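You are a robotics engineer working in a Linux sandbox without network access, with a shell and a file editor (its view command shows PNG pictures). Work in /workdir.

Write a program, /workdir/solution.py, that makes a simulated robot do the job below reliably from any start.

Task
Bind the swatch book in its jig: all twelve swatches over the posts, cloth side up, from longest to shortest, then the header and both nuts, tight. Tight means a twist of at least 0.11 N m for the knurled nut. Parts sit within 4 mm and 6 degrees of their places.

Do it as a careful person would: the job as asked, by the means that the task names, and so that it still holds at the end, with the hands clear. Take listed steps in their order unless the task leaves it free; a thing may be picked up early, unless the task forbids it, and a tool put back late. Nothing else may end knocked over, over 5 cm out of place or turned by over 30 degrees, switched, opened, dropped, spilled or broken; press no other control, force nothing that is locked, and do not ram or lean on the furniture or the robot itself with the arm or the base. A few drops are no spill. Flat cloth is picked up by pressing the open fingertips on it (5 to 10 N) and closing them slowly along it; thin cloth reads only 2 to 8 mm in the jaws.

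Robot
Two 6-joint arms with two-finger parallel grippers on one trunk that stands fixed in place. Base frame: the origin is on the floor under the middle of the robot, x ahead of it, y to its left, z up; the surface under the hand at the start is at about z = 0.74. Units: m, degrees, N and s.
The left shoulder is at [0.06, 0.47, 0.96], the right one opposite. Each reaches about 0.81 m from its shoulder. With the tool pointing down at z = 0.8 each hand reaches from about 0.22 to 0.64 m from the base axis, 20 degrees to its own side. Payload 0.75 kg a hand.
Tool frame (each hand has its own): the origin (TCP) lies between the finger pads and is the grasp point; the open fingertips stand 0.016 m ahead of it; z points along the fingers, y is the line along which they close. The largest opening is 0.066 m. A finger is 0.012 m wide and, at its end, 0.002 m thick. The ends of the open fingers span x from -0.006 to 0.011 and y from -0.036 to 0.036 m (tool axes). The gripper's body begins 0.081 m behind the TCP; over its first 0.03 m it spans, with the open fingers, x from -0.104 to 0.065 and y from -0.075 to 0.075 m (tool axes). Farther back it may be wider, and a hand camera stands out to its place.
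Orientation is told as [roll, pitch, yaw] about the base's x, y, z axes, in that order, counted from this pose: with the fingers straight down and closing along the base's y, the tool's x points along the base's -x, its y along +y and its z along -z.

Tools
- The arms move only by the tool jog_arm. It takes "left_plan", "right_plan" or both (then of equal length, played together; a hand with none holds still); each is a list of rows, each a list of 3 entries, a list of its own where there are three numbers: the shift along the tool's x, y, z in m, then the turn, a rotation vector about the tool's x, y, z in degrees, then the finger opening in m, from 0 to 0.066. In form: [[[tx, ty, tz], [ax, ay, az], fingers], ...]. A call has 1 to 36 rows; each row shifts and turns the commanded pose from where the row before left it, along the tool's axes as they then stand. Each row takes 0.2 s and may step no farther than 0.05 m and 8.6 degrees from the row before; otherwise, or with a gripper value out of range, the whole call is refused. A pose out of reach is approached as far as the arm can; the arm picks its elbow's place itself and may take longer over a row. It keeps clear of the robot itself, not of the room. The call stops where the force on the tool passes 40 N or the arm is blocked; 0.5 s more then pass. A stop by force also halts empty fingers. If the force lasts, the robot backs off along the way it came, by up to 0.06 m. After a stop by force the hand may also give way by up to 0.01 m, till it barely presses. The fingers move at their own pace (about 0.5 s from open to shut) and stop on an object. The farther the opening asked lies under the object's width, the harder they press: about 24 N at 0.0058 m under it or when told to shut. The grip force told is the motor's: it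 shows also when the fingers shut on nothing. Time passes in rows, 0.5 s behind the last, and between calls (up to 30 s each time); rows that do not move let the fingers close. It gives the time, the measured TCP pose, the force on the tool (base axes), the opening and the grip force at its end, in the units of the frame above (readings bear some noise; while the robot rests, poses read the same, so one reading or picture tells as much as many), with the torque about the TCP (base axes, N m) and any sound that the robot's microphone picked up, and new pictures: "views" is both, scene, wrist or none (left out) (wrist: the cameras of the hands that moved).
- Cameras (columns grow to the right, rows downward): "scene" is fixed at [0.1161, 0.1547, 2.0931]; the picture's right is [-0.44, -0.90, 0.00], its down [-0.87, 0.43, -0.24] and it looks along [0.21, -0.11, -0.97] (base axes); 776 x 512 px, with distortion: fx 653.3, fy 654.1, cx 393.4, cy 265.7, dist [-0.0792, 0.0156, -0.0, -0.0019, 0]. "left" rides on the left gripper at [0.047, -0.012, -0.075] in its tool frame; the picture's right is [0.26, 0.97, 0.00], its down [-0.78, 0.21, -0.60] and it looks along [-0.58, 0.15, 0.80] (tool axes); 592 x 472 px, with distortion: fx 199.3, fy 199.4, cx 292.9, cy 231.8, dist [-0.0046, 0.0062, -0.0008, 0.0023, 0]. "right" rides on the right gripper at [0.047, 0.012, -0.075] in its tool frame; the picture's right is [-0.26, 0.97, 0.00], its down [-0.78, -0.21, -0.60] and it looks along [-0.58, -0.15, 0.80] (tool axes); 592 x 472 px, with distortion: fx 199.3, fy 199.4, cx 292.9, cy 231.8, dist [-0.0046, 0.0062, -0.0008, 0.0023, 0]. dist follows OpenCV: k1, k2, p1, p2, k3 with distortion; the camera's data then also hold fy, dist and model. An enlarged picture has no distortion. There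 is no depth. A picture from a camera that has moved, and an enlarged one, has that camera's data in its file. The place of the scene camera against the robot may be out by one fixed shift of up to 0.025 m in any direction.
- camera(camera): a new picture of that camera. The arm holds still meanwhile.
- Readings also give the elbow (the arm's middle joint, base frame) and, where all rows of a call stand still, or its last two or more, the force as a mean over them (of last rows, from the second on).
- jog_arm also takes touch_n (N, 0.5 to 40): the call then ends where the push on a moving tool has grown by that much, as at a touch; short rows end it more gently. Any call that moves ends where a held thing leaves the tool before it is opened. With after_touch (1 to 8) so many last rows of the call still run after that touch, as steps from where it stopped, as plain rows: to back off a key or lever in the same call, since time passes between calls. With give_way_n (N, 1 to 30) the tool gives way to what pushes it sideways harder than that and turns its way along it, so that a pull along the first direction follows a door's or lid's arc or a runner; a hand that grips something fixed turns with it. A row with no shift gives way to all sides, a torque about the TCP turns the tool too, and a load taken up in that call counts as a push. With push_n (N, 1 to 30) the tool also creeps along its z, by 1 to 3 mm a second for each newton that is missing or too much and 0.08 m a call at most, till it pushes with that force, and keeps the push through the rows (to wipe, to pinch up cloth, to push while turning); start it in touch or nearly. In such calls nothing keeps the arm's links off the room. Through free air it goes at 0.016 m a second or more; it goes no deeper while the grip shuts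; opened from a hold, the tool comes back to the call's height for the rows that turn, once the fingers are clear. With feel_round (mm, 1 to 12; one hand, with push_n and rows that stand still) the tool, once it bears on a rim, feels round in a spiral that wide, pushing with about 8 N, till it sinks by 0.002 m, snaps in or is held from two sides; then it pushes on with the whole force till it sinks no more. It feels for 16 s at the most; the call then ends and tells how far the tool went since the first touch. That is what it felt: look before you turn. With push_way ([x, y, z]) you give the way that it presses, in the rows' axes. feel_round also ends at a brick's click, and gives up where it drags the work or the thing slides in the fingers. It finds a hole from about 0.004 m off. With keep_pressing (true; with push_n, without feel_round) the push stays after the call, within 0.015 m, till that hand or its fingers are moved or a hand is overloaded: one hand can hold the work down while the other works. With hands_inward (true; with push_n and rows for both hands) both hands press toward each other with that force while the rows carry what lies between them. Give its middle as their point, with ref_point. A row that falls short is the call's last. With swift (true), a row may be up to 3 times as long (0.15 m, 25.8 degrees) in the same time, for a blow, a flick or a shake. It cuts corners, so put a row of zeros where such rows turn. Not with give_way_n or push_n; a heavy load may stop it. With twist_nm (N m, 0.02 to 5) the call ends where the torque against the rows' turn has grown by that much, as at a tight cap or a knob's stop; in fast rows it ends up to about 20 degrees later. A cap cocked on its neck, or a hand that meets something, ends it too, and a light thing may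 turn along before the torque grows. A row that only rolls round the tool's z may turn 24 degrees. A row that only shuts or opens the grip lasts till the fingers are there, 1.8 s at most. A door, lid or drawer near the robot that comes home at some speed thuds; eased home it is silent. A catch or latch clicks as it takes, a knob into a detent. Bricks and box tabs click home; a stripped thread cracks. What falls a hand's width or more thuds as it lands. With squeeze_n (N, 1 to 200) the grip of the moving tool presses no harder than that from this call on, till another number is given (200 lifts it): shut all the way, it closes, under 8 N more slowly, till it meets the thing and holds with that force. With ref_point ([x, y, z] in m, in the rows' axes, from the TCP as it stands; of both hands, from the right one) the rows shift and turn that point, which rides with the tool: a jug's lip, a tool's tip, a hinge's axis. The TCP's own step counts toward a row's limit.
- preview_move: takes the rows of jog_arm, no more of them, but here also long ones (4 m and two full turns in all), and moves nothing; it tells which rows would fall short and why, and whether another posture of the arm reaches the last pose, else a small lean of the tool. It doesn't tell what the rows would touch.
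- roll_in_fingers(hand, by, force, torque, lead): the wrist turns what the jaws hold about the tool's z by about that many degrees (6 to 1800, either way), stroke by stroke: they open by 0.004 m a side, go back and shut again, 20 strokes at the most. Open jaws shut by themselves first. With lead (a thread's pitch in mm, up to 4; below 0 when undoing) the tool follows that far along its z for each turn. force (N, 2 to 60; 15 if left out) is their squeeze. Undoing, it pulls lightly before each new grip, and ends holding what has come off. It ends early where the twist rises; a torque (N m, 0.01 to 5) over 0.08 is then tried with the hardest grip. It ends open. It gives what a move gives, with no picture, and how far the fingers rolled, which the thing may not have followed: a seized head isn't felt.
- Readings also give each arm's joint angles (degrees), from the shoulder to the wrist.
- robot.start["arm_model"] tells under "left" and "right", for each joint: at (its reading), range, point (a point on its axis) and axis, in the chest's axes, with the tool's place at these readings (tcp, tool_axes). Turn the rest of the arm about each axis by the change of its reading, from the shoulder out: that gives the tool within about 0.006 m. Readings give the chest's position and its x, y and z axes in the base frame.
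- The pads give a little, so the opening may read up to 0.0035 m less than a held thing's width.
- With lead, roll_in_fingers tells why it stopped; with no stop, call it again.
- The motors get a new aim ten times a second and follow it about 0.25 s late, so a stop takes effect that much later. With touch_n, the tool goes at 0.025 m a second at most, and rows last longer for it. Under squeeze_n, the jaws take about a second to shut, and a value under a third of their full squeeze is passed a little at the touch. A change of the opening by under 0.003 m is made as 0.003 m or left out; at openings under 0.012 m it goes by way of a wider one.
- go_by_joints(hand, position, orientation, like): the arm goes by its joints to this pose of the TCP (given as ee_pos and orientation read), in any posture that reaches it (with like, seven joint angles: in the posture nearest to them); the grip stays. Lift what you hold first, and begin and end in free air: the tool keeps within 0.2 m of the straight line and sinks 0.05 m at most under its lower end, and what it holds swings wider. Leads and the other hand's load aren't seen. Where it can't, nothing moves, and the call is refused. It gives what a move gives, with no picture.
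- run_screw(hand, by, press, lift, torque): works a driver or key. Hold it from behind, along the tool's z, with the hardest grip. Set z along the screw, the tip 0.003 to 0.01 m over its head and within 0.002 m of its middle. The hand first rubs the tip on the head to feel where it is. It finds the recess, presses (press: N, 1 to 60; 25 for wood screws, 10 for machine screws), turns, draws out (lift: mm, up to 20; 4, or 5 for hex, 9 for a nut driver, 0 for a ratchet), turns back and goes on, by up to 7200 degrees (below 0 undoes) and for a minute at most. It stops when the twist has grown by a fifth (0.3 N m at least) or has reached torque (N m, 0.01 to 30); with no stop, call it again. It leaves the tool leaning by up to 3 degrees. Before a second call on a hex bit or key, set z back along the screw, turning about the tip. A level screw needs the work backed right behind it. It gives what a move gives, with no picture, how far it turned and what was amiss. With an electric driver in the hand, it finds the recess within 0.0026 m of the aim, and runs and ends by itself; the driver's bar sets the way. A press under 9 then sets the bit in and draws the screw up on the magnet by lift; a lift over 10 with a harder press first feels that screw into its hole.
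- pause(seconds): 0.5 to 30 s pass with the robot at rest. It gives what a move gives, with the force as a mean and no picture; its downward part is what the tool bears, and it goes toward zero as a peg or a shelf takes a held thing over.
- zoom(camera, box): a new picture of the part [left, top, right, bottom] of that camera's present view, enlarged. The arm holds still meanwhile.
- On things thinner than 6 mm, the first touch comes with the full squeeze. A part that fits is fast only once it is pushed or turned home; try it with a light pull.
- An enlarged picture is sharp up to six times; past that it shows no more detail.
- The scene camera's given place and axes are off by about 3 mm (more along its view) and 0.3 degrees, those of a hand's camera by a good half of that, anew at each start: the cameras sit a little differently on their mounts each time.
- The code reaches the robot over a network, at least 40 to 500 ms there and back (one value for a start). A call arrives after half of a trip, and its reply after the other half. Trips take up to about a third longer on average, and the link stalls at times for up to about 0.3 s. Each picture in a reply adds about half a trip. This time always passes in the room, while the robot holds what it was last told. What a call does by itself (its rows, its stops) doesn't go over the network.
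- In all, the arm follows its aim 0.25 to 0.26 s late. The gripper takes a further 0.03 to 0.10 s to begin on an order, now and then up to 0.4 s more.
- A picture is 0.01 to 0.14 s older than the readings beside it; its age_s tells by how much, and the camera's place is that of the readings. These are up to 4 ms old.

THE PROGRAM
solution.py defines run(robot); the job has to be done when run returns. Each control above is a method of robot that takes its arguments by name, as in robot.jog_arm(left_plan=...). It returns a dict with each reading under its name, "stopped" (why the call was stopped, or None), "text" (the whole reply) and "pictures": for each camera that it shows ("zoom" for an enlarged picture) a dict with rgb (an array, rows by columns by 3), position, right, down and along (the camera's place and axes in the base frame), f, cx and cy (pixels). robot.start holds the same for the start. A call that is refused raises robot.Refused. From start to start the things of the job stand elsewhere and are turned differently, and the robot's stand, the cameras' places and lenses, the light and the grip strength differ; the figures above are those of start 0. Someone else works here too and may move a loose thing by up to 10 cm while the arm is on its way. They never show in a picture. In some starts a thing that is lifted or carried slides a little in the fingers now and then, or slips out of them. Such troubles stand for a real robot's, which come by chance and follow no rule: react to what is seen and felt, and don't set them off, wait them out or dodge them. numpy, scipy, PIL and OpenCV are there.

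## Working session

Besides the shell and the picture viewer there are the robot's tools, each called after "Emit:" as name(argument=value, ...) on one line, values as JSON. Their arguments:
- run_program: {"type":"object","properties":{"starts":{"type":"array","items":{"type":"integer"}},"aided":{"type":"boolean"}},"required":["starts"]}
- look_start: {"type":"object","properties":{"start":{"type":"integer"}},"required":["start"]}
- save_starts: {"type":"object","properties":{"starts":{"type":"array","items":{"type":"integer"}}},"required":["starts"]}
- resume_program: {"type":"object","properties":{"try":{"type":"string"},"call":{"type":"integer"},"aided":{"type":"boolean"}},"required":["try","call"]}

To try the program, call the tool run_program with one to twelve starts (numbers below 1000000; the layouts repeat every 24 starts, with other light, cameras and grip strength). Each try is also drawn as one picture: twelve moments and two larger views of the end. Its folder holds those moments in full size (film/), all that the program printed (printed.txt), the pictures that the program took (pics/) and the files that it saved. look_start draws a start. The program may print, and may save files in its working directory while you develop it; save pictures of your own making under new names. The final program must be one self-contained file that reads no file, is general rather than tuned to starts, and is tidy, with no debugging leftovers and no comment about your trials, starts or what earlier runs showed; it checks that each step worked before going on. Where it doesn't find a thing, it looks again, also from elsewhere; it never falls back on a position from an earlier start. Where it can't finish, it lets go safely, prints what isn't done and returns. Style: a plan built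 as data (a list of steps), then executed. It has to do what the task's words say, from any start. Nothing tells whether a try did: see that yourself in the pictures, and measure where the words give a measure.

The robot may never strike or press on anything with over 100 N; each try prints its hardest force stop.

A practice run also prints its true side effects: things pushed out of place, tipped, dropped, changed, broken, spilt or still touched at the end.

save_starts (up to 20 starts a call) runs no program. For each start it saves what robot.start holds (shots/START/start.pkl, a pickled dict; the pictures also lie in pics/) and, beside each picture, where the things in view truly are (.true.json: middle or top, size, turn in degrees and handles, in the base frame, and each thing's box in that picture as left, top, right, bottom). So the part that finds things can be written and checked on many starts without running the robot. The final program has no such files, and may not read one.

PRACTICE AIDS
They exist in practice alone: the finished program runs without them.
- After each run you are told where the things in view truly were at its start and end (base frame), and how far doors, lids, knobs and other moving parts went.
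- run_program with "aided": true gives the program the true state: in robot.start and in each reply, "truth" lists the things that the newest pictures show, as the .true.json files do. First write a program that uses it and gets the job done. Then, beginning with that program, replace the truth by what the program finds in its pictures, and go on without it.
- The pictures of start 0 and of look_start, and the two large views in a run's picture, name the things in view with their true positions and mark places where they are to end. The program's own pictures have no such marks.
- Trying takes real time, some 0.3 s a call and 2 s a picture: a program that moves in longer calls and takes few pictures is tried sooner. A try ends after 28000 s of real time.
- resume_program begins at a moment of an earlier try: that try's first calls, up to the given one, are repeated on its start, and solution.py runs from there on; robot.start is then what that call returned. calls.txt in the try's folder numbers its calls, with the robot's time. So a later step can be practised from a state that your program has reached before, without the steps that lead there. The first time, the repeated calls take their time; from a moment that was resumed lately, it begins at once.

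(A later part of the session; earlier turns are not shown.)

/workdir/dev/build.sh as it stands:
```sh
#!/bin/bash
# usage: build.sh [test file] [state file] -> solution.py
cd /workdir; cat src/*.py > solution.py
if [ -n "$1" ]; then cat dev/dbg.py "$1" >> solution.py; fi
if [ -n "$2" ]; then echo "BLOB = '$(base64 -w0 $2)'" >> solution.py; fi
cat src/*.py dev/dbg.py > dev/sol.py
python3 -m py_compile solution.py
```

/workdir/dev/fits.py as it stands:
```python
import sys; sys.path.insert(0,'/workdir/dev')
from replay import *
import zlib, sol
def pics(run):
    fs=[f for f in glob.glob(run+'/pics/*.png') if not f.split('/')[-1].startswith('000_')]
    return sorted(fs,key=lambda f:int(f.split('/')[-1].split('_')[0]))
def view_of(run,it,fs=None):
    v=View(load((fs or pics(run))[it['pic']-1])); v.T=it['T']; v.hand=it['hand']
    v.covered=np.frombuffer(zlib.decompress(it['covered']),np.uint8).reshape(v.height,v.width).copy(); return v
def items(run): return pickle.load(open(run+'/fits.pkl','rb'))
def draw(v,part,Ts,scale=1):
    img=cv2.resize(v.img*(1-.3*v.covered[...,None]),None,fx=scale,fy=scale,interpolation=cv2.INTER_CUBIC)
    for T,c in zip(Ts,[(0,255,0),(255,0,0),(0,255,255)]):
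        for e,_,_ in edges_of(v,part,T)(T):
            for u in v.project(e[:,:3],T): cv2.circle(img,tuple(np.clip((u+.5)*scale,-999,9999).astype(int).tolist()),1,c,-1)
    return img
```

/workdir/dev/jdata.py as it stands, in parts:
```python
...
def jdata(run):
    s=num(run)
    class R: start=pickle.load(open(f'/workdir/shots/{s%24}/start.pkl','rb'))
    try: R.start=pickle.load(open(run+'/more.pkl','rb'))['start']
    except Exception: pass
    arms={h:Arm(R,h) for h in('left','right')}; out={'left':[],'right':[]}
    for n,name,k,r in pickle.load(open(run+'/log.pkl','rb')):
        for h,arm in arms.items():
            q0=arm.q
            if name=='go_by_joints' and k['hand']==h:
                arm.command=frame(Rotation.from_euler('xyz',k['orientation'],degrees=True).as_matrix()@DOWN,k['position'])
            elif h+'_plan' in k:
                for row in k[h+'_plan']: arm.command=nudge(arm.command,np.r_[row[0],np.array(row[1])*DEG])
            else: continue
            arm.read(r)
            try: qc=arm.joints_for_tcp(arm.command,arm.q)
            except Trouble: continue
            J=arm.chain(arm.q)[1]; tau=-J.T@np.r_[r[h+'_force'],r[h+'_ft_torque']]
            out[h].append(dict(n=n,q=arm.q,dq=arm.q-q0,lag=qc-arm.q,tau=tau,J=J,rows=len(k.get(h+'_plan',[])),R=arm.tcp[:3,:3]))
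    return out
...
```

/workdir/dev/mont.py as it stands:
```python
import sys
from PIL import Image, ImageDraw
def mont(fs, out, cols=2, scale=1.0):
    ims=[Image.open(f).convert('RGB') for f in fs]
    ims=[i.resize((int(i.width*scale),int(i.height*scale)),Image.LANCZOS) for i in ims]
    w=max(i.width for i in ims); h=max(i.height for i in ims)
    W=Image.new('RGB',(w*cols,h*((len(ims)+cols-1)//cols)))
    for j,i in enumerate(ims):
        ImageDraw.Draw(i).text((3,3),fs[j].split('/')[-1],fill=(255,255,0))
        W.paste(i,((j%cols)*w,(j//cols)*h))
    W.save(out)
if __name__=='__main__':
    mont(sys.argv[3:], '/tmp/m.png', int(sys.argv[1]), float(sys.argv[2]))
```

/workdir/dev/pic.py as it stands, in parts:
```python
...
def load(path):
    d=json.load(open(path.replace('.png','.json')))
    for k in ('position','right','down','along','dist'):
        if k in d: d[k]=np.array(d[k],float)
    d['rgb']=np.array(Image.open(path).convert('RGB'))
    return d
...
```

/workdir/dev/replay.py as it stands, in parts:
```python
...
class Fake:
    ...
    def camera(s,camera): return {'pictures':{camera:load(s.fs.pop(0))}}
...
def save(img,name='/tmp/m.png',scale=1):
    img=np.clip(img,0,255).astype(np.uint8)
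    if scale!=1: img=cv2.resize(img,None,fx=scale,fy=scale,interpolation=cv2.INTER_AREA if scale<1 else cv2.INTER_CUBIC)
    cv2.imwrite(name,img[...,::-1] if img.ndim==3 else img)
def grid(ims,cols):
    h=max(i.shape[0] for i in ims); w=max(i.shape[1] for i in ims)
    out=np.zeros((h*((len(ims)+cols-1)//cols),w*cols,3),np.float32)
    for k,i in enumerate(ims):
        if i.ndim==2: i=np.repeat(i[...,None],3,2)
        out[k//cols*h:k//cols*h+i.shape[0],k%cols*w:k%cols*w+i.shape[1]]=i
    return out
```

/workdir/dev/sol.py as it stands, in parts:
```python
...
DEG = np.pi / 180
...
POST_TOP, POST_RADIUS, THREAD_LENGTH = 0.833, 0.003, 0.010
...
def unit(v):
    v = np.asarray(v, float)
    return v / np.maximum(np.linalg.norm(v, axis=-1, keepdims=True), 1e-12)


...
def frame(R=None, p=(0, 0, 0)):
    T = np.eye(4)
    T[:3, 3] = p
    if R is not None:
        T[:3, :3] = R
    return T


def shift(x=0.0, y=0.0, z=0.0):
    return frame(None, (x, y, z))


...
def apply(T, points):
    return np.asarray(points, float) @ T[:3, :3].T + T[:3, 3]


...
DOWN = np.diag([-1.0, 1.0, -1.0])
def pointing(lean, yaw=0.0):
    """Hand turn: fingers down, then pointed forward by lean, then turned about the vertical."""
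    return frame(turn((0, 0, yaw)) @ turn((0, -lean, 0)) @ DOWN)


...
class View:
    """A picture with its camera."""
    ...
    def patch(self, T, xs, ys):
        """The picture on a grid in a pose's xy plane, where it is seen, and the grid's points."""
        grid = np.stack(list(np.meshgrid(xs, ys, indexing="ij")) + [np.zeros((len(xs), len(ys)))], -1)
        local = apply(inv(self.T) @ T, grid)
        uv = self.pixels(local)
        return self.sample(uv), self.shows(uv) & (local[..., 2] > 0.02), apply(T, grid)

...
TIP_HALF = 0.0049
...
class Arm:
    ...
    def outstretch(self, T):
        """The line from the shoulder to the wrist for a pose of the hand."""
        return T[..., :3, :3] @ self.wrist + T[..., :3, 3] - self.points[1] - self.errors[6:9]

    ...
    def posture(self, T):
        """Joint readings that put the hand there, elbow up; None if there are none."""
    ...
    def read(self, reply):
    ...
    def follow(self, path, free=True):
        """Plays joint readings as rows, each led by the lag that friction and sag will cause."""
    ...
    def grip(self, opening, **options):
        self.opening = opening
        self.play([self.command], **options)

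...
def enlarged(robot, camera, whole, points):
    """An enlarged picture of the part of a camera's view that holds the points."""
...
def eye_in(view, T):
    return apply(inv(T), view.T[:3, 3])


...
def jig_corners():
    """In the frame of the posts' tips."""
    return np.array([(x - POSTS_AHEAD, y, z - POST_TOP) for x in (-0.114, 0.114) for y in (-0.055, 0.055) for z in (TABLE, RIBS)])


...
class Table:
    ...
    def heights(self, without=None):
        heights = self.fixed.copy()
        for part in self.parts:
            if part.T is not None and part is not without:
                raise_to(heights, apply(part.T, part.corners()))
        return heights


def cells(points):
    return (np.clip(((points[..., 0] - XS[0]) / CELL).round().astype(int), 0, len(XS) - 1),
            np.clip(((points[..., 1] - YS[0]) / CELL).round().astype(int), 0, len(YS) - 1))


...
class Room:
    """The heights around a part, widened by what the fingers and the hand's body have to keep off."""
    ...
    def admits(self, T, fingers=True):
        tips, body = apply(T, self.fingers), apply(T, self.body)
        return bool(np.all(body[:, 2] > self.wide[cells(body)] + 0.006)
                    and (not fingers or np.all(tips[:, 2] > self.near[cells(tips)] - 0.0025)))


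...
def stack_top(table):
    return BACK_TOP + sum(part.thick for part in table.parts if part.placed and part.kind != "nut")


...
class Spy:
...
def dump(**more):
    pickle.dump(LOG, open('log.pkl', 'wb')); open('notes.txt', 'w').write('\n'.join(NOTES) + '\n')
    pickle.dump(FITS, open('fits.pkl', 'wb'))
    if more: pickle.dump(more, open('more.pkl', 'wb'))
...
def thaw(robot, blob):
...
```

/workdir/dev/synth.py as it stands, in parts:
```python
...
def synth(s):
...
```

Emit:
resume_program(try="016_start0", call=395, aided=true)

```text
start 0: the program ran to its end; ended at 626 s after 0 calls; force stops 0; side effects: none; picture: runs/018_start0/film.png
truly, at the start (base frame, m): black swatch middle [0.356, -0.136, 0.756], turned -88.0 degrees; brown swatch middle [0.369, 0.341, 0.756], turned -85.0 degrees; red swatch middle [0.359, -0.224, 0.756], turned -88.0 degrees; orange swatch middle [0.376, 0.253, 0.756], turned -85.0 degrees; yellow swatch middle [0.361, -0.312, 0.756], turned -88.0 degrees; green swatch middle [0.384, 0.166, 0.756], turned -85.0 degrees; teal swatch middle [0.534, -0.218, 0.756], turned -88.0 degrees; blue swatch middle [0.551, 0.269, 0.756], turned -85.0 degrees; purple swatch middle [0.531, -0.131, 0.756], turned -88.0 degrees; pink swatch middle [0.536, -0.306, 0.756], turned -88.0 degrees; beige swatch middle [0.543, 0.357, 0.756], turned -85.0 degrees; white swatch middle [0.558, 0.181, 0.756], turned -85.0 degrees; book header middle [0.63, -0.1, 0.745], turned -56.0 degrees; knurled nut middle [0.633, 0.242, 0.748], turned -74.0 degrees; knurled nut middle [0.617, 0.023, 0.748], turned 77.0 degrees; ribbed board middle [0.446, -0.221, 0.747], turned -88.0 degrees
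truly, at the end (base frame, m): black swatch middle [0.454, 0.021, 0.757], turned -90.0 degrees; brown swatch middle [0.46, 0.02, 0.762], turned -90.0 degrees; red swatch middle [0.464, 0.021, 0.767], turned -90.0 degrees; orange swatch middle [0.469, 0.021, 0.772], turned -90.0 degrees; yellow swatch middle [0.474, 0.02, 0.777], turned -90.0 degrees; green swatch middle [0.479, 0.021, 0.782], turned -90.0 degrees; teal swatch middle [0.484, 0.02, 0.787], turned -91.0 degrees; blue swatch middle [0.49, 0.021, 0.792], turned -90.0 degrees; purple swatch middle [0.494, 0.02, 0.796], turned -90.0 degrees; pink swatch middle [0.499, 0.021, 0.801], turned -90.0 degrees; beige swatch middle [0.504, 0.021, 0.806], turned -89.0 degrees; white swatch middle [0.509, 0.02, 0.811], turned -89.0 degrees; book header middle [0.519, 0.019, 0.819], turned -90.0 degrees; knurled nut middle [0.633, 0.242, 0.748], turned -74.0 degrees; knurled nut middle [0.617, 0.023, 0.748], turned 77.0 degrees
Traceback (most recent call last):
  File "solution.py", line 1030, in travel
    arm.move(arm.pulled_in(raised(arm.pose, TRAVEL)), arm.pulled_in(raised(T, TRAVEL)), T)
    ~~~~~~~~^^^^^^^^^^^^^^^^^^^^^^^^^^^^^^^^^^^^^^^^^^^^^^^^^^^^^^^^^^^^^^^^^^^^^^^^^^^^^^
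  File "solution.py", line 481, in move
    path += self.leg(last, T, path[-1] if path else self.q, step)
            ~~~~~~~~^^^^^^^^^^^^^^^^^^^^^^^^^^^^^^^^^^^^^^^^^^^^^
  File "solution.py", line 475, in leg
    raise Trouble("the joints do not allow a move")
<run_path>.Trouble: the joints do not allow a move
```

```bash
cd /workdir; python3 dev/mont.py 3 0.8 $(ls runs/018_start0/pics/*zoom.png | sort -t/ -k4 -n | tail -5) $(ls runs/018_start0/pics/*left.png | sort -t/ -k4 -n | tail -1)
```

```text
ls: cannot access 'runs/018_start0/pics/*zoom.png': No such file or directory
ls: cannot access 'runs/018_start0/pics/*left.png': No such file or directory
Traceback (most recent call last):
  File "/workdir/dev/mont.py", line 13, in <module>
    mont(sys.argv[3:], '/tmp/m.png', int(sys.argv[1]), float(sys.argv[2]))
    ~~~~^^^^^^^^^^^^^^^^^^^^^^^^^^^^^^^^^^^^^^^^^^^^^^^^^^^^^^^^^^^^^^^^^^
  File "/workdir/dev/mont.py", line 6, in mont
    w=max(i.width for i in ims); h=max(i.height for i in ims)
ValueError: max() iterable argument is empty
```

View /tmp/m.png

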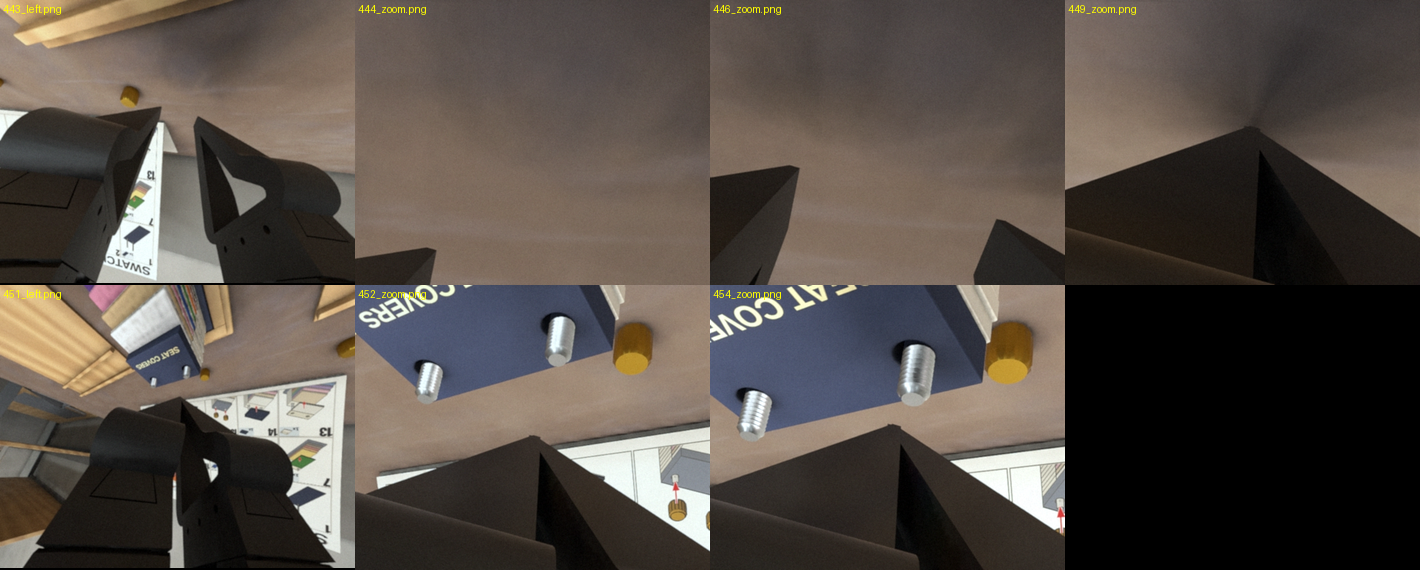

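```bash
cd /workdir; cat > /tmp/a.py <<'EOF'
import sys; sys.path.insert(0,'/workdir/dev')
from synth import *
def need(arm,p,room=None):
    az0=np.arctan2(*(p[:2]-arm.points[1][:2])[::-1])
    for lean in range(0,61,3):
        for d in (0,15,-15,30,-30):
            G=shift(*p)@shift(z=-0.006)@pointing(lean*DEG,az0+d*DEG)@shift(z=.005)
            if arm.posture(G) is not None and arm.posture(shift(z=.012)@G) is not None and (room is None or room.admits(G)): return lean
    return 99
for s in range(24):
    try: arms,tb=synth(s)
    except Exception as e: print(s,'synth',repr(e)); continue
    posts=[apply(tb.posts,(0,y,.016)) for y in(.02,-.02)]
    o=' posts '+str([[need(a,p) for a in arms] for p in posts])
    for p in tb.swatches+[tb.header]: p.T=shift(z=stack_top(tb)+p.thick-POST_TOP)@tb.posts; p.placed=True
    for n in tb.nuts:
        if n.T is None: continue
        o+=' | %s %s %s'%(n.T[:2,3],[need(a,n.T[:3,3]) for a in arms],[need(a,n.T[:3,3],Room(tb,n)) for a in arms])
    print(s,tb.posts[:2,3],o)
print(arms[0].points, arms[0].limits/DEG, arms[0].wrist)
EOF
python3 /tmp/a.py
```

```text
0 [0.53 0.02]  posts [[15, 33], [24, 24]] | [0.63 0.24] [9, 99] [12, 99] | [0.62 0.02] [42, 99] [99, 99]
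1 [0.48 0.12]  posts [[0, 48], [0, 36]] | [0.3  0.06] [0, 0] [0, 0] | [0.62 0.38] [0, 99] [27, 99]
2 [0.53 0.02]  posts [[15, 33], [24, 24]] | [ 0.64 -0.03] [99, 99] [99, 99] | [0.65 0.08] [39, 99] [99, 99]
3 [0.53 0.07]  posts [[6, 42], [15, 33]] | [ 0.66 -0.11] [99, 36] [99, 36] | [0.61 0.09] [24, 99] [99, 99]
4 [0.48 0.12]  posts [[0, 48], [0, 36]] | [ 0.61 -0.04] [99, 33] [99, 33] | [0.56 0.1 ] [12, 99] [99, 99]
5 [0.53 0.02]  posts [[15, 33], [24, 24]] | [ 0.65 -0.12] [99, 30] [99, 30] | [0.63 0.12] [24, 99] [24, 99]
6 [0.53 0.07]  posts [[6, 42], [15, 33]] | [0.57 0.02] [30, 39] [99, 99] | [0.61 0.04] [36, 99] [99, 99]
7 [0.53 0.02]  posts [[15, 33], [24, 24]] | [0.67 0.36] [9, 99] [24, 99] | [ 0.66 -0.21] [99, 21] [99, 24]
8 [ 0.53 -0.03]  posts [[24, 21], [33, 15]] | [0.67 0.15] [30, 99] [30, 99] | [0.49 0.05] [6, 27] [6, 99]
9 [0.58 0.07]  posts [[18, 57], [24, 45]] | [0.69 0.16] [36, 99] [36, 99] | [0.64 0.07] [36, 99] [99, 99]
10 [0.58 0.07]  posts [[18, 57], [24, 45]] | [0.62 0.09] [30, 99] [99, 99] | [ 0.72 -0.19] [99, 48] [99, 99]
11 [0.53 0.12]  posts [[0, 60], [6, 45]] | [0.65 0.24] [15, 99] [21, 99] | [ 0.64 -0.07] [99, 36] [99, 36]
12 [0.53 0.07]  posts [[6, 42], [15, 33]] | [0.61 0.  ] [51, 51] [99, 99] | [ 0.69 -0.11] [99, 51] [99, 99]
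13 [0.53 0.02]  posts [[15, 33], [24, 24]] | [ 0.68 -0.22] [99, 24] [99, 27] | [ 0.64 -0.17] [99, 18] [99, 21]
14 [ 0.53 -0.03]  posts [[24, 21], [33, 15]] | [ 0.66 -0.07] [99, 48] [99, 99] | [ 0.65 -0.27] [99, 9] [99, 15]
15 [0.53 0.12]  posts [[0, 60], [6, 45]] | [0.6  0.06] [27, 99] [99, 99] | [0.56 0.19] [0, 99] [99, 99]
16 [0.53 0.02]  posts [[15, 33], [24, 24]] | [ 0.64 -0.2 ] [99, 15] [99, 15] | [0.63 0.2 ] [12, 99] [12, 99]
17 [0.58 0.12]  posts [[9, 99], [15, 60]] | [0.68 0.09] [51, 99] [99, 99] | [0.58 0.2 ] [0, 99] [0, 99]
18 [ 0.48 -0.03]  posts [[15, 12], [24, 3]] | [0.57 0.03] [27, 39] [27, 99] | [ 0.53 -0.02] [30, 18] [99, 99]
19 [0.48 0.07]  posts [[0, 33], [3, 24]] | [ 0.6  -0.05] [99, 30] [99, 30] | [0.55 0.06] [15, 45] [99, 99]
20 [0.53 0.02]  posts [[15, 33], [24, 24]] | [ 0.6 -0.1] [99, 21] [99, 21] | [ 0.62 -0.24] [99, 6] [99, 9]
21 [0.53 0.07]  posts [[6, 42], [15, 33]] | [0.58 0.1 ] [15, 99] [99, 99] | [ 0.66 -0.14] [99, 30] [99, 33]
22 [0.58 0.07]  posts [[18, 57], [24, 45]] | [ 0.71 -0.21] [99, 36] [99, 36] | [0.65 0.11] [33, 99] [99, 99]
23 [0.58 0.12]  posts [[9, 99], [15, 60]] | [0.56 0.52] [0, 99] [0, 99] | [0.63 0.05] [39, 99] [99, 99]
[[0.06 0.47 0.91]
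 [0.06 0.47 0.96]
 [0.15 0.42 1.25]
 [0.32 0.32 1.21]
 [0.41 0.27 1.19]
 [0.4  0.27 1.09]] [[-175.  175.]
 [-104.   70.]
 [   2.  178.]
 [-175.  175.]
 [-105.  126.]
 [-175.  175.]] [-0.   -0.   -0.22]
```

```bash
cd /workdir
cat > dev/t_shape.py <<'EOF'
def run(robot):
    robot = Spy(robot)
    arms, table = thaw(robot, BLOB)
    try:
        arm = arms[0]; arm.opening = 0.028
        scene = View(robot.camera(camera='scene')['pictures']['scene'])
        p = np.array([0.40, 0.13, 1.0]); los = unit(p - scene.T[:3, 3])
        z = unit(np.array([.7, -.7, 0]) - los * (los @ [.7, -.7, 0]))
        for name, x in (('xup', -los), ('side', np.cross(los, z)), ('xdown', los)):
            T = frame(np.array([x, np.cross(z, x), z]).T, p + 0.07 * z)
            R = Rotation.from_matrix(T[:3, :3] @ DOWN).as_euler('xyz', degrees=True)
            arm.read(robot.go_by_joints(hand='left', position=T[:3, 3].tolist(), orientation=R.tolist()))
            arm.command = arm.tcp; arm.grip(0.028)
            v = enlarged(robot, 'scene', scene, apply(arm.pose, np.mgrid[-.11:.11:2j, -.11:.11:2j, -.25:.02:2j].reshape(3, -1).T))
            V.append((STATE['pics'], arm.pose, table.lift))
    except Exception:
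        traceback.print_exc(limit=-3)
    finally:
        dump(V=V)
V = []
EOF
dev/build.sh dev/t_shape.py dev/s0.bin
```

```text
(no output)
```

Emit:
resume_program(try="016_start0", call=395, aided=true)

```text
start 0: the program ran to its end; ended at 627 s after 2 calls; force stops 0; side effects: none; picture: runs/019_start0/film.png
truly, at the start (base frame, m): black swatch middle [0.356, -0.136, 0.756], turned -88.0 degrees; brown swatch middle [0.369, 0.341, 0.756], turned -85.0 degrees; red swatch middle [0.359, -0.224, 0.756], turned -88.0 degrees; orange swatch middle [0.376, 0.253, 0.756], turned -85.0 degrees; yellow swatch middle [0.361, -0.312, 0.756], turned -88.0 degrees; green swatch middle [0.384, 0.166, 0.756], turned -85.0 degrees; teal swatch middle [0.534, -0.218, 0.756], turned -88.0 degrees; blue swatch middle [0.551, 0.269, 0.756], turned -85.0 degrees; purple swatch middle [0.531, -0.131, 0.756], turned -88.0 degrees; pink swatch middle [0.536, -0.306, 0.756], turned -88.0 degrees; beige swatch middle [0.543, 0.357, 0.756], turned -85.0 degrees; white swatch middle [0.558, 0.181, 0.756], turned -85.0 degrees; book header middle [0.63, -0.1, 0.745], turned -56.0 degrees; knurled nut middle [0.633, 0.242, 0.748], turned -74.0 degrees; knurled nut middle [0.617, 0.023, 0.748], turned 77.0 degrees; ribbed board middle [0.446, -0.221, 0.747], turned -88.0 degrees
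truly, at the end (base frame, m): black swatch middle [0.454, 0.021, 0.757], turned -90.0 degrees; brown swatch middle [0.46, 0.02, 0.762], turned -90.0 degrees; red swatch middle [0.464, 0.021, 0.767], turned -90.0 degrees; orange swatch middle [0.469, 0.021, 0.772], turned -90.0 degrees; yellow swatch middle [0.474, 0.02, 0.777], turned -90.0 degrees; green swatch middle [0.479, 0.021, 0.782], turned -90.0 degrees; teal swatch middle [0.484, 0.02, 0.787], turned -91.0 degrees; blue swatch middle [0.49, 0.021, 0.792], turned -90.0 degrees; purple swatch middle [0.494, 0.02, 0.796], turned -90.0 degrees; pink swatch middle [0.499, 0.021, 0.801], turned -90.0 degrees; beige swatch middle [0.504, 0.021, 0.806], turned -89.0 degrees; white swatch middle [0.509, 0.02, 0.811], turned -89.0 degrees; book header middle [0.519, 0.019, 0.819], turned -90.0 degrees; knurled nut middle [0.633, 0.242, 0.748], turned -74.0 degrees; knurled nut middle [0.617, 0.023, 0.748], turned 77.0 degrees
Traceback (most recent call last):
  File "solution.py", line 1383, in call
    r = getattr(s._r, name)(**k); STATE['n'] += 1; STATE['t'] = r.get('time', STATE['t'])
Refused: it found no way there; nothing moved
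```

```bash
cd /workdir; cat > /tmp/a.py <<'EOF'
import sys; sys.path.insert(0,'/workdir/dev')
from fits import *
run='/workdir/runs/019_start0'; fs=pics(run); V=pickle.load(open(run+'/more.pkl','rb'))['V']
ims=[]
for k,(n,T,lift) in enumerate(V):
    v=View(load(fs[n-1])); v.T[2,3]+=lift
    # plane: rows = -z (back), cols = y or x
    P=T@frame(np.array([[0,0,-1],[0,1,0],[1,0,0]]).T if k!=1 else np.array([[0,0,-1],[1,0,0],[0,-1,0]]).T)
    xs=np.arange(-.02,.24,.0004); ys=np.arange(-.115,.085 if k==1 else .085,.0004)
    if k!=1: ys=np.arange(-.085,.085,.0004)
    img=v.patch(P,xs,ys)[0]; img=255*(img/255)**.55
    img=np.ascontiguousarray(img)
    for g in range(-10,25,2):
        r=int((g*.01-xs[0])/.0004); c=int((g*.01-ys[0])/.0004)
        if 0<=r<len(xs): img[r,::3]=(0,255,0); cv2.putText(img,str(-g*10),(0,r),0,.4,(255,0,0))
        if 0<=c<len(ys): img[::3,c]=(0,255,0); cv2.putText(img,str(g*10),(c,12),0,.4,(255,0,0))
    ims.append(img)
save(np.hstack(ims))
EOF
python3 /tmp/a.py
```

```text
Traceback (most recent call last):
  File "/tmp/a.py", line 18, in <module>
    save(np.hstack(ims))
         ~~~~~~~~~^^^^^
ValueError: need at least one array to concatenate
```

View /tmp/m.png

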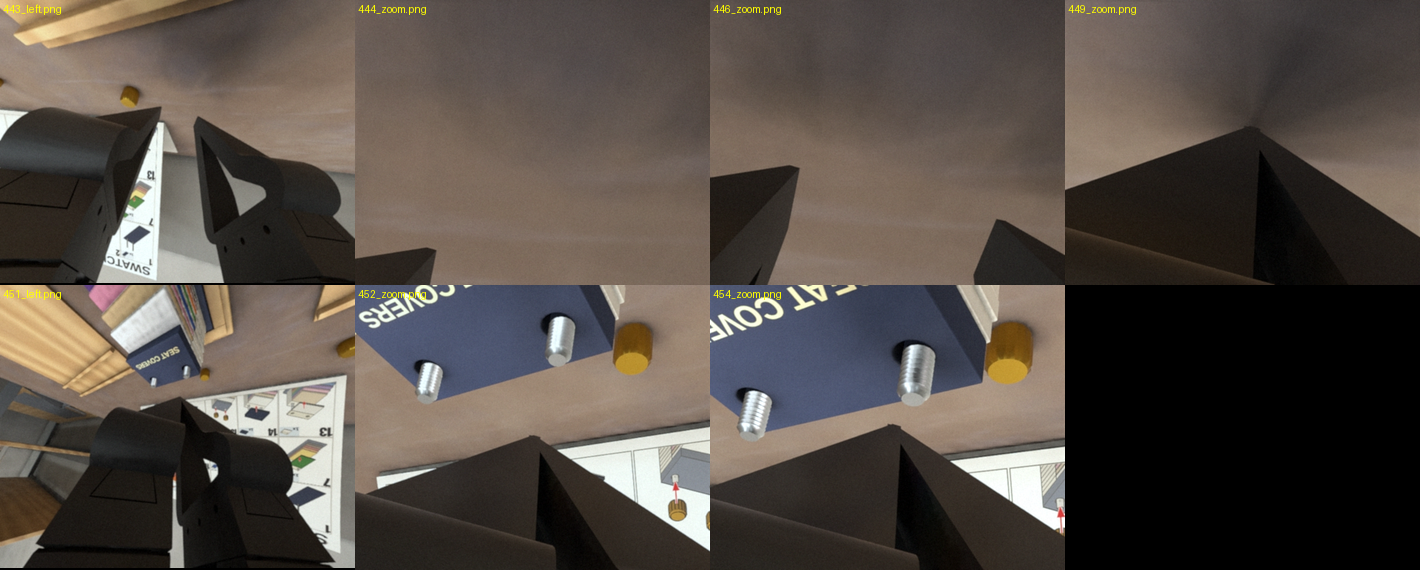

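```bash
cd /workdir; rm /tmp/m.png; cat > dev/t_shape.py <<'EOF'
def run(robot):
    robot = Spy(robot)
    arms, table = thaw(robot, BLOB)
    try:
        arm = arms[0]; arm.opening = 0.028
        scene = View(robot.camera(camera='scene')['pictures']['scene'])
        for roll in (0, 90, 168, -90):
            q = np.array([58, 5, 95, 0, 12, roll]) * DEG; q0 = arm.q
            arm.follow([q0 + (q - q0) * k / 24 for k in range(1, 25)])
            v = enlarged(robot, 'scene', scene, apply(arm.pose, np.mgrid[-.09:.09:2j, -.09:.09:2j, -.25:.02:2j].reshape(3, -1).T))
            V.append((STATE['pics'], arm.pose, table.lift))
    except Exception:
        traceback.print_exc(limit=-3)
    finally:
        dump(V=V)
V = []
EOF
dev/build.sh dev/t_shape.py dev/s0.bin
cat > /tmp/a.py <<'EOF'
import sys; sys.path.insert(0,'/workdir/dev')
from fits import *
run='/workdir/runs/020_start0'; fs=pics(run); V=pickle.load(open(run+'/more.pkl','rb'))['V']
ims=[]
for k,(n,T,lift) in enumerate(V):
    v=View(load(fs[n-1])); v.T[2,3]+=lift
    print(unit(eye_in(v,T@shift(z=-.1))))
    side=k%2
    P=T@frame(np.array([[0,0,-1],[0,1,0],[1,0,0]]).T if not side else np.array([[0,0,-1],[1,0,0],[0,-1,0]]).T)
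    c=.0005
    xs=np.arange(-.02,.26,c); ys=np.arange(-.125,.085,c) if side else np.arange(-.085,.085,c)
    img=v.patch(P,xs,ys)[0]; img=255*(img/255)**.55
    img=np.ascontiguousarray(img)
    for g in range(-10,25,2):
        r=int((g*.01-xs[0])/c); cc=int((g*.01-ys[0])/c)
        if 0<=r<len(xs): img[r,::4]=(0,255,0); cv2.putText(img,str(-g*10),(0,r),0,.4,(255,0,0))
        if 0<=cc<len(ys): img[::4,cc]=(0,255,0); cv2.putText(img,str(g*10),(cc,12),0,.4,(255,0,0))
    ims.append(img)
save(np.hstack(ims))
EOF
```

```text
(no output)
```

Emit:
resume_program(try="016_start0", call=395, aided=true)

```text
start 0: the program ran to its end; ended at 657 s after 10 calls; force stops 0; side effects: none; picture: runs/020_start0/film.png
truly, at the start (base frame, m): black swatch middle [0.356, -0.136, 0.756], turned -88.0 degrees; brown swatch middle [0.369, 0.341, 0.756], turned -85.0 degrees; red swatch middle [0.359, -0.224, 0.756], turned -88.0 degrees; orange swatch middle [0.376, 0.253, 0.756], turned -85.0 degrees; yellow swatch middle [0.361, -0.312, 0.756], turned -88.0 degrees; green swatch middle [0.384, 0.166, 0.756], turned -85.0 degrees; teal swatch middle [0.534, -0.218, 0.756], turned -88.0 degrees; blue swatch middle [0.551, 0.269, 0.756], turned -85.0 degrees; purple swatch middle [0.531, -0.131, 0.756], turned -88.0 degrees; pink swatch middle [0.536, -0.306, 0.756], turned -88.0 degrees; beige swatch middle [0.543, 0.357, 0.756], turned -85.0 degrees; white swatch middle [0.558, 0.181, 0.756], turned -85.0 degrees; book header middle [0.63, -0.1, 0.745], turned -56.0 degrees; knurled nut middle [0.633, 0.242, 0.748], turned -74.0 degrees; knurled nut middle [0.617, 0.023, 0.748], turned 77.0 degrees; ribbed board middle [0.446, -0.221,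 0.747], turned -88.0 degrees
truly, at the end (base frame, m): black swatch middle [0.454, 0.021, 0.757], turned -90.0 degrees; brown swatch middle [0.46, 0.02, 0.762], turned -90.0 degrees; red swatch middle [0.464, 0.021, 0.767], turned -90.0 degrees; orange swatch middle [0.469, 0.021, 0.772], turned -90.0 degrees; yellow swatch middle [0.474, 0.02, 0.777], turned -90.0 degrees; green swatch middle [0.479, 0.021, 0.782], turned -90.0 degrees; teal swatch middle [0.484, 0.02, 0.787], turned -91.0 degrees; blue swatch middle [0.49, 0.021, 0.792], turned -90.0 degrees; purple swatch middle [0.494, 0.02, 0.796], turned -90.0 degrees; pink swatch middle [0.499, 0.021, 0.801], turned -90.0 degrees; beige swatch middle [0.504, 0.021, 0.806], turned -89.0 degrees; white swatch middle [0.509, 0.02, 0.811], turned -89.0 degrees; book header middle [0.519, 0.019, 0.819], turned -90.0 degrees; knurled nut middle [0.633, 0.242, 0.748], turned -74.0 degrees; knurled nut middle [0.617, 0.023, 0.748], turned 77.0 degrees; swatch book back middle [0.452, 0.02, 0.791], turned -90.0 degrees
```

```bash
cd /workdir; python3 /tmp/a.py
```

```text
[-0.82 -0.15 -0.55]
[ 0.16 -0.82 -0.55]
[ 0.82 -0.02 -0.57]
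[-0.16  0.82 -0.55]
```

View /tmp/m.png

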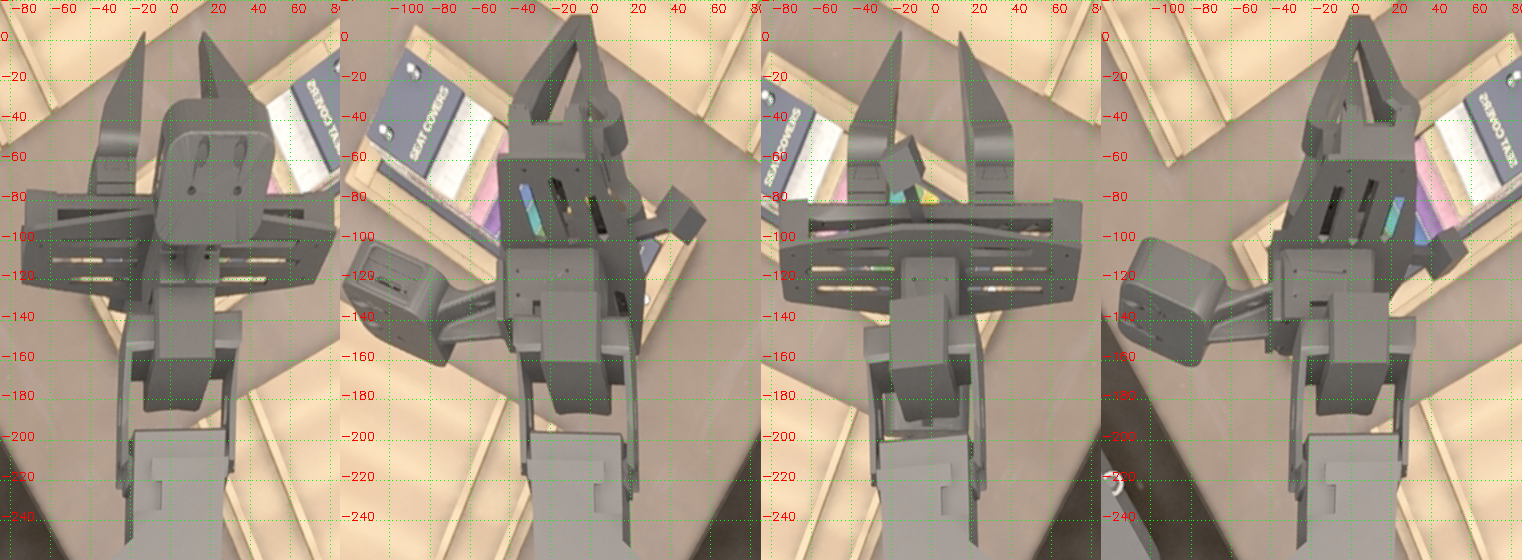

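```bash
cd /workdir
cat > /tmp/a.py <<'EOF'
import sys; sys.path.insert(0,'/workdir/dev')
from synth import *
import sol
def box(lo,hi,sp=.009):
    ax=[np.linspace(a,b,int((b-a)/sp)+2) for a,b in zip(lo,hi)]
    P=np.stack(np.meshgrid(*ax,indexing='ij'),-1).reshape(-1,3)
    return P[((P==lo)|(P==hi)).any(1)]
def body(arm):
    c=arm.mount[:3,3]
    cam=apply(arm.mount,box(np.array([-.011,-.011,-.018]),np.array([.011,.011,.004]),.007))
    return np.vstack([box(np.array([-.036,-.075,-.135]),np.array([.025,.075,-.097])),box(np.array([-.107,-.023,-.155]),np.array([-.036,.023,-.097])),cam,box(np.array([-.032,-.032,-.24]),np.array([.032,.032,-.135]))])
def fing(o):
    d=np.r_[0:.03:.003,.03:.1:.007]; e=np.minimum(d,.06)
    return np.vstack([np.c_[x*(TIP_HALF+.38*e),s*(o/2+y+sl*e),-d] for s in(-1,1) for x,y,sl in((-1,0,.11),(1,0,.11),(0,0,.11),(-.6,.0025,.47),(.6,.0025,.47),(0,.0025,.47),(-.8,.001,.3),(.8,.001,.3))])
def reach_ok(arm,T):
    s=arm.outstretch(T); n=np.linalg.norm(s)
    if n>.601: return -1
    return 69.3-(90-np.degrees(np.arcsin(s[2]/n))-np.degrees(np.arccos(n/.606))-11.3+.1)
def best(arm,p,H):
    az0=np.arctan2(*(p[:2]-arm.points[1][:2])[::-1]); B=body(arm); F=fing(.028); out=(-9,)
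    for lean in range(0,58,2):
        for d in range(-120,121,5):
            G=shift(*p)@shift(z=-0.005)@pointing(lean*DEG,az0+d*DEG)@shift(z=.002)
            r=min(reach_ok(arm,G),reach_ok(arm,shift(z=.01)@G))
            if r<0: continue
            P=apply(G,B); Q=apply(G,F); m=-1
            for k,Hk in enumerate(H):
                if np.all(P[:,2]>Hk[cells(P)]+k*.001) and np.all(Q[:,2]>Hk[cells(Q)]-.0025): m=k
                else: break
            if m>=0: out=max(out,(round(min(m,r*2),1),m,round(r,1),-lean,d))
    return out[1:]
def maps(tb,n):
    h=tb.heights(n); return [cv2.dilate(h,cv2.getStructuringElement(cv2.MORPH_ELLIPSE,(2*k+3,2*k+3))) for k in range(9)]
for s in map(int,sys.argv[1:]):
    arms,tb=synth(s); res={}
    for late in (0,1):
        for n in tb.nuts:
            if n.T is None: continue
            H=maps(tb,n); res.setdefault(n,[]).append(max((best(a,n.T[:3,3],H)+(a.name[0],) for a in arms),key=lambda b:min(b[0],2*b[1]) if len(b)>1 else -9))
        for p in tb.swatches+[tb.header]: p.T=shift(z=stack_top(tb)+p.thick-POST_TOP)@tb.posts; p.placed=True
    for n,r in res.items():
        if not all(len(b)>1 and b[0]>=8 and b[1]>=4 for b in r): print(s,tb.posts[:2,3],n.T[:2,3].round(3).tolist(),'early',*r[0],' late',*r[1],flush=True)
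EOF
(python3 /tmp/a.py $(seq 0 11) > /tmp/o1 &  python3 /tmp/a.py $(seq 12 23) > /tmp/o2; wait); cat /tmp/o1 /tmp/o2
```

```text
0 [0.53 0.02] [0.617, 0.023] early 1 2.3 -54 -25 l  late 0 2.4 -56 -25 l
1 [0.48 0.12] [0.298, 0.056] early 6 26.3 -44 20 r  late 6 26.3 -44 20 r
2 [0.53 0.02] [0.639, -0.028] early 6 2.5 -48 0 r  late 5 2.9 -50 5 r
6 [0.53 0.07] [0.574, 0.019] early 0 3.4 -28 0 l  late l
6 [0.53 0.07] [0.613, 0.037] early l  late l
9 [0.58 0.07] [0.638, 0.074] early 0 2.8 -34 -5 l  late l
10 [0.58 0.07] [0.625, 0.085] early l  late l
10 [0.58 0.07] [0.724, -0.189] early 5 2.0 -46 -15 r  late 5 3.3 -50 -15 r
12 [0.53 0.07] [0.612, 0.0] early 7 3.8 -50 -5 r  late 7 3.8 -50 -5 r
12 [0.53 0.07] [0.687, -0.106] early l  late l
13 [0.53 0.02] [0.677, -0.223] early 4 13.7 -48 -20 r  late 4 13.7 -48 -20 r
14 [ 0.53 -0.03] [0.663, -0.07] early 8 3.2 -46 0 r  late 8 3.7 -48 5 r
15 [0.53 0.12] [0.598, 0.058] early 6 2.1 -26 15 l  late 0 0.9 -26 20 l
17 [0.58 0.12] [0.679, 0.091] early l  late l
18 [ 0.48 -0.03] [0.532, -0.023] early l  late l
21 [0.53 0.07] [0.577, 0.1] early 2 3.2 -16 35 l  late l
23 [0.58 0.12] [0.632, 0.049] early 0 1.3 -36 0 l  late l
```

```bash
cd /workdir; cat > /tmp/b.py <<'EOF'
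import sys; sys.path.insert(0,'/workdir/dev')
from synth import *
ims=[]
for s in (0,2,6,9,10,12,14,15,17,18,21,23):
    arms,tb=synth(s)
    v=View(load(f'/workdir/shots/{s}/pics/000_scene.png'))
    xs=np.arange(.78,.42,-.001); ys=np.arange(.22,-.22,-.001)+tb.posts[1,3]*.5
    img=np.ascontiguousarray(v.patch(shift(z=.75),xs,ys)[0])
    px=lambda p:(int((ys[0]-p[1])/.001),int((xs[0]-p[0])/.001))
    for y in(-.02,.02): cv2.circle(img,px(apply(tb.posts,(0,y,0))),3,(255,0,0),-1)
    for n in tb.nuts:
        if n.T is not None: cv2.circle(img,px(n.T[:2,3]),8,(0,255,0),1)
    cv2.polylines(img,[np.int32([px(p) for p in apply(tb.posts,jig_corners())[[0,2,6,4]]])],True,(0,255,255))
    cv2.putText(img,str(s),(5,20),0,.7,(255,0,0),2); ims.append(img[:360,:440])
save(grid(ims,4),scale=.85)
EOF
python3 /tmp/b.py
```

```text
(no output)
```

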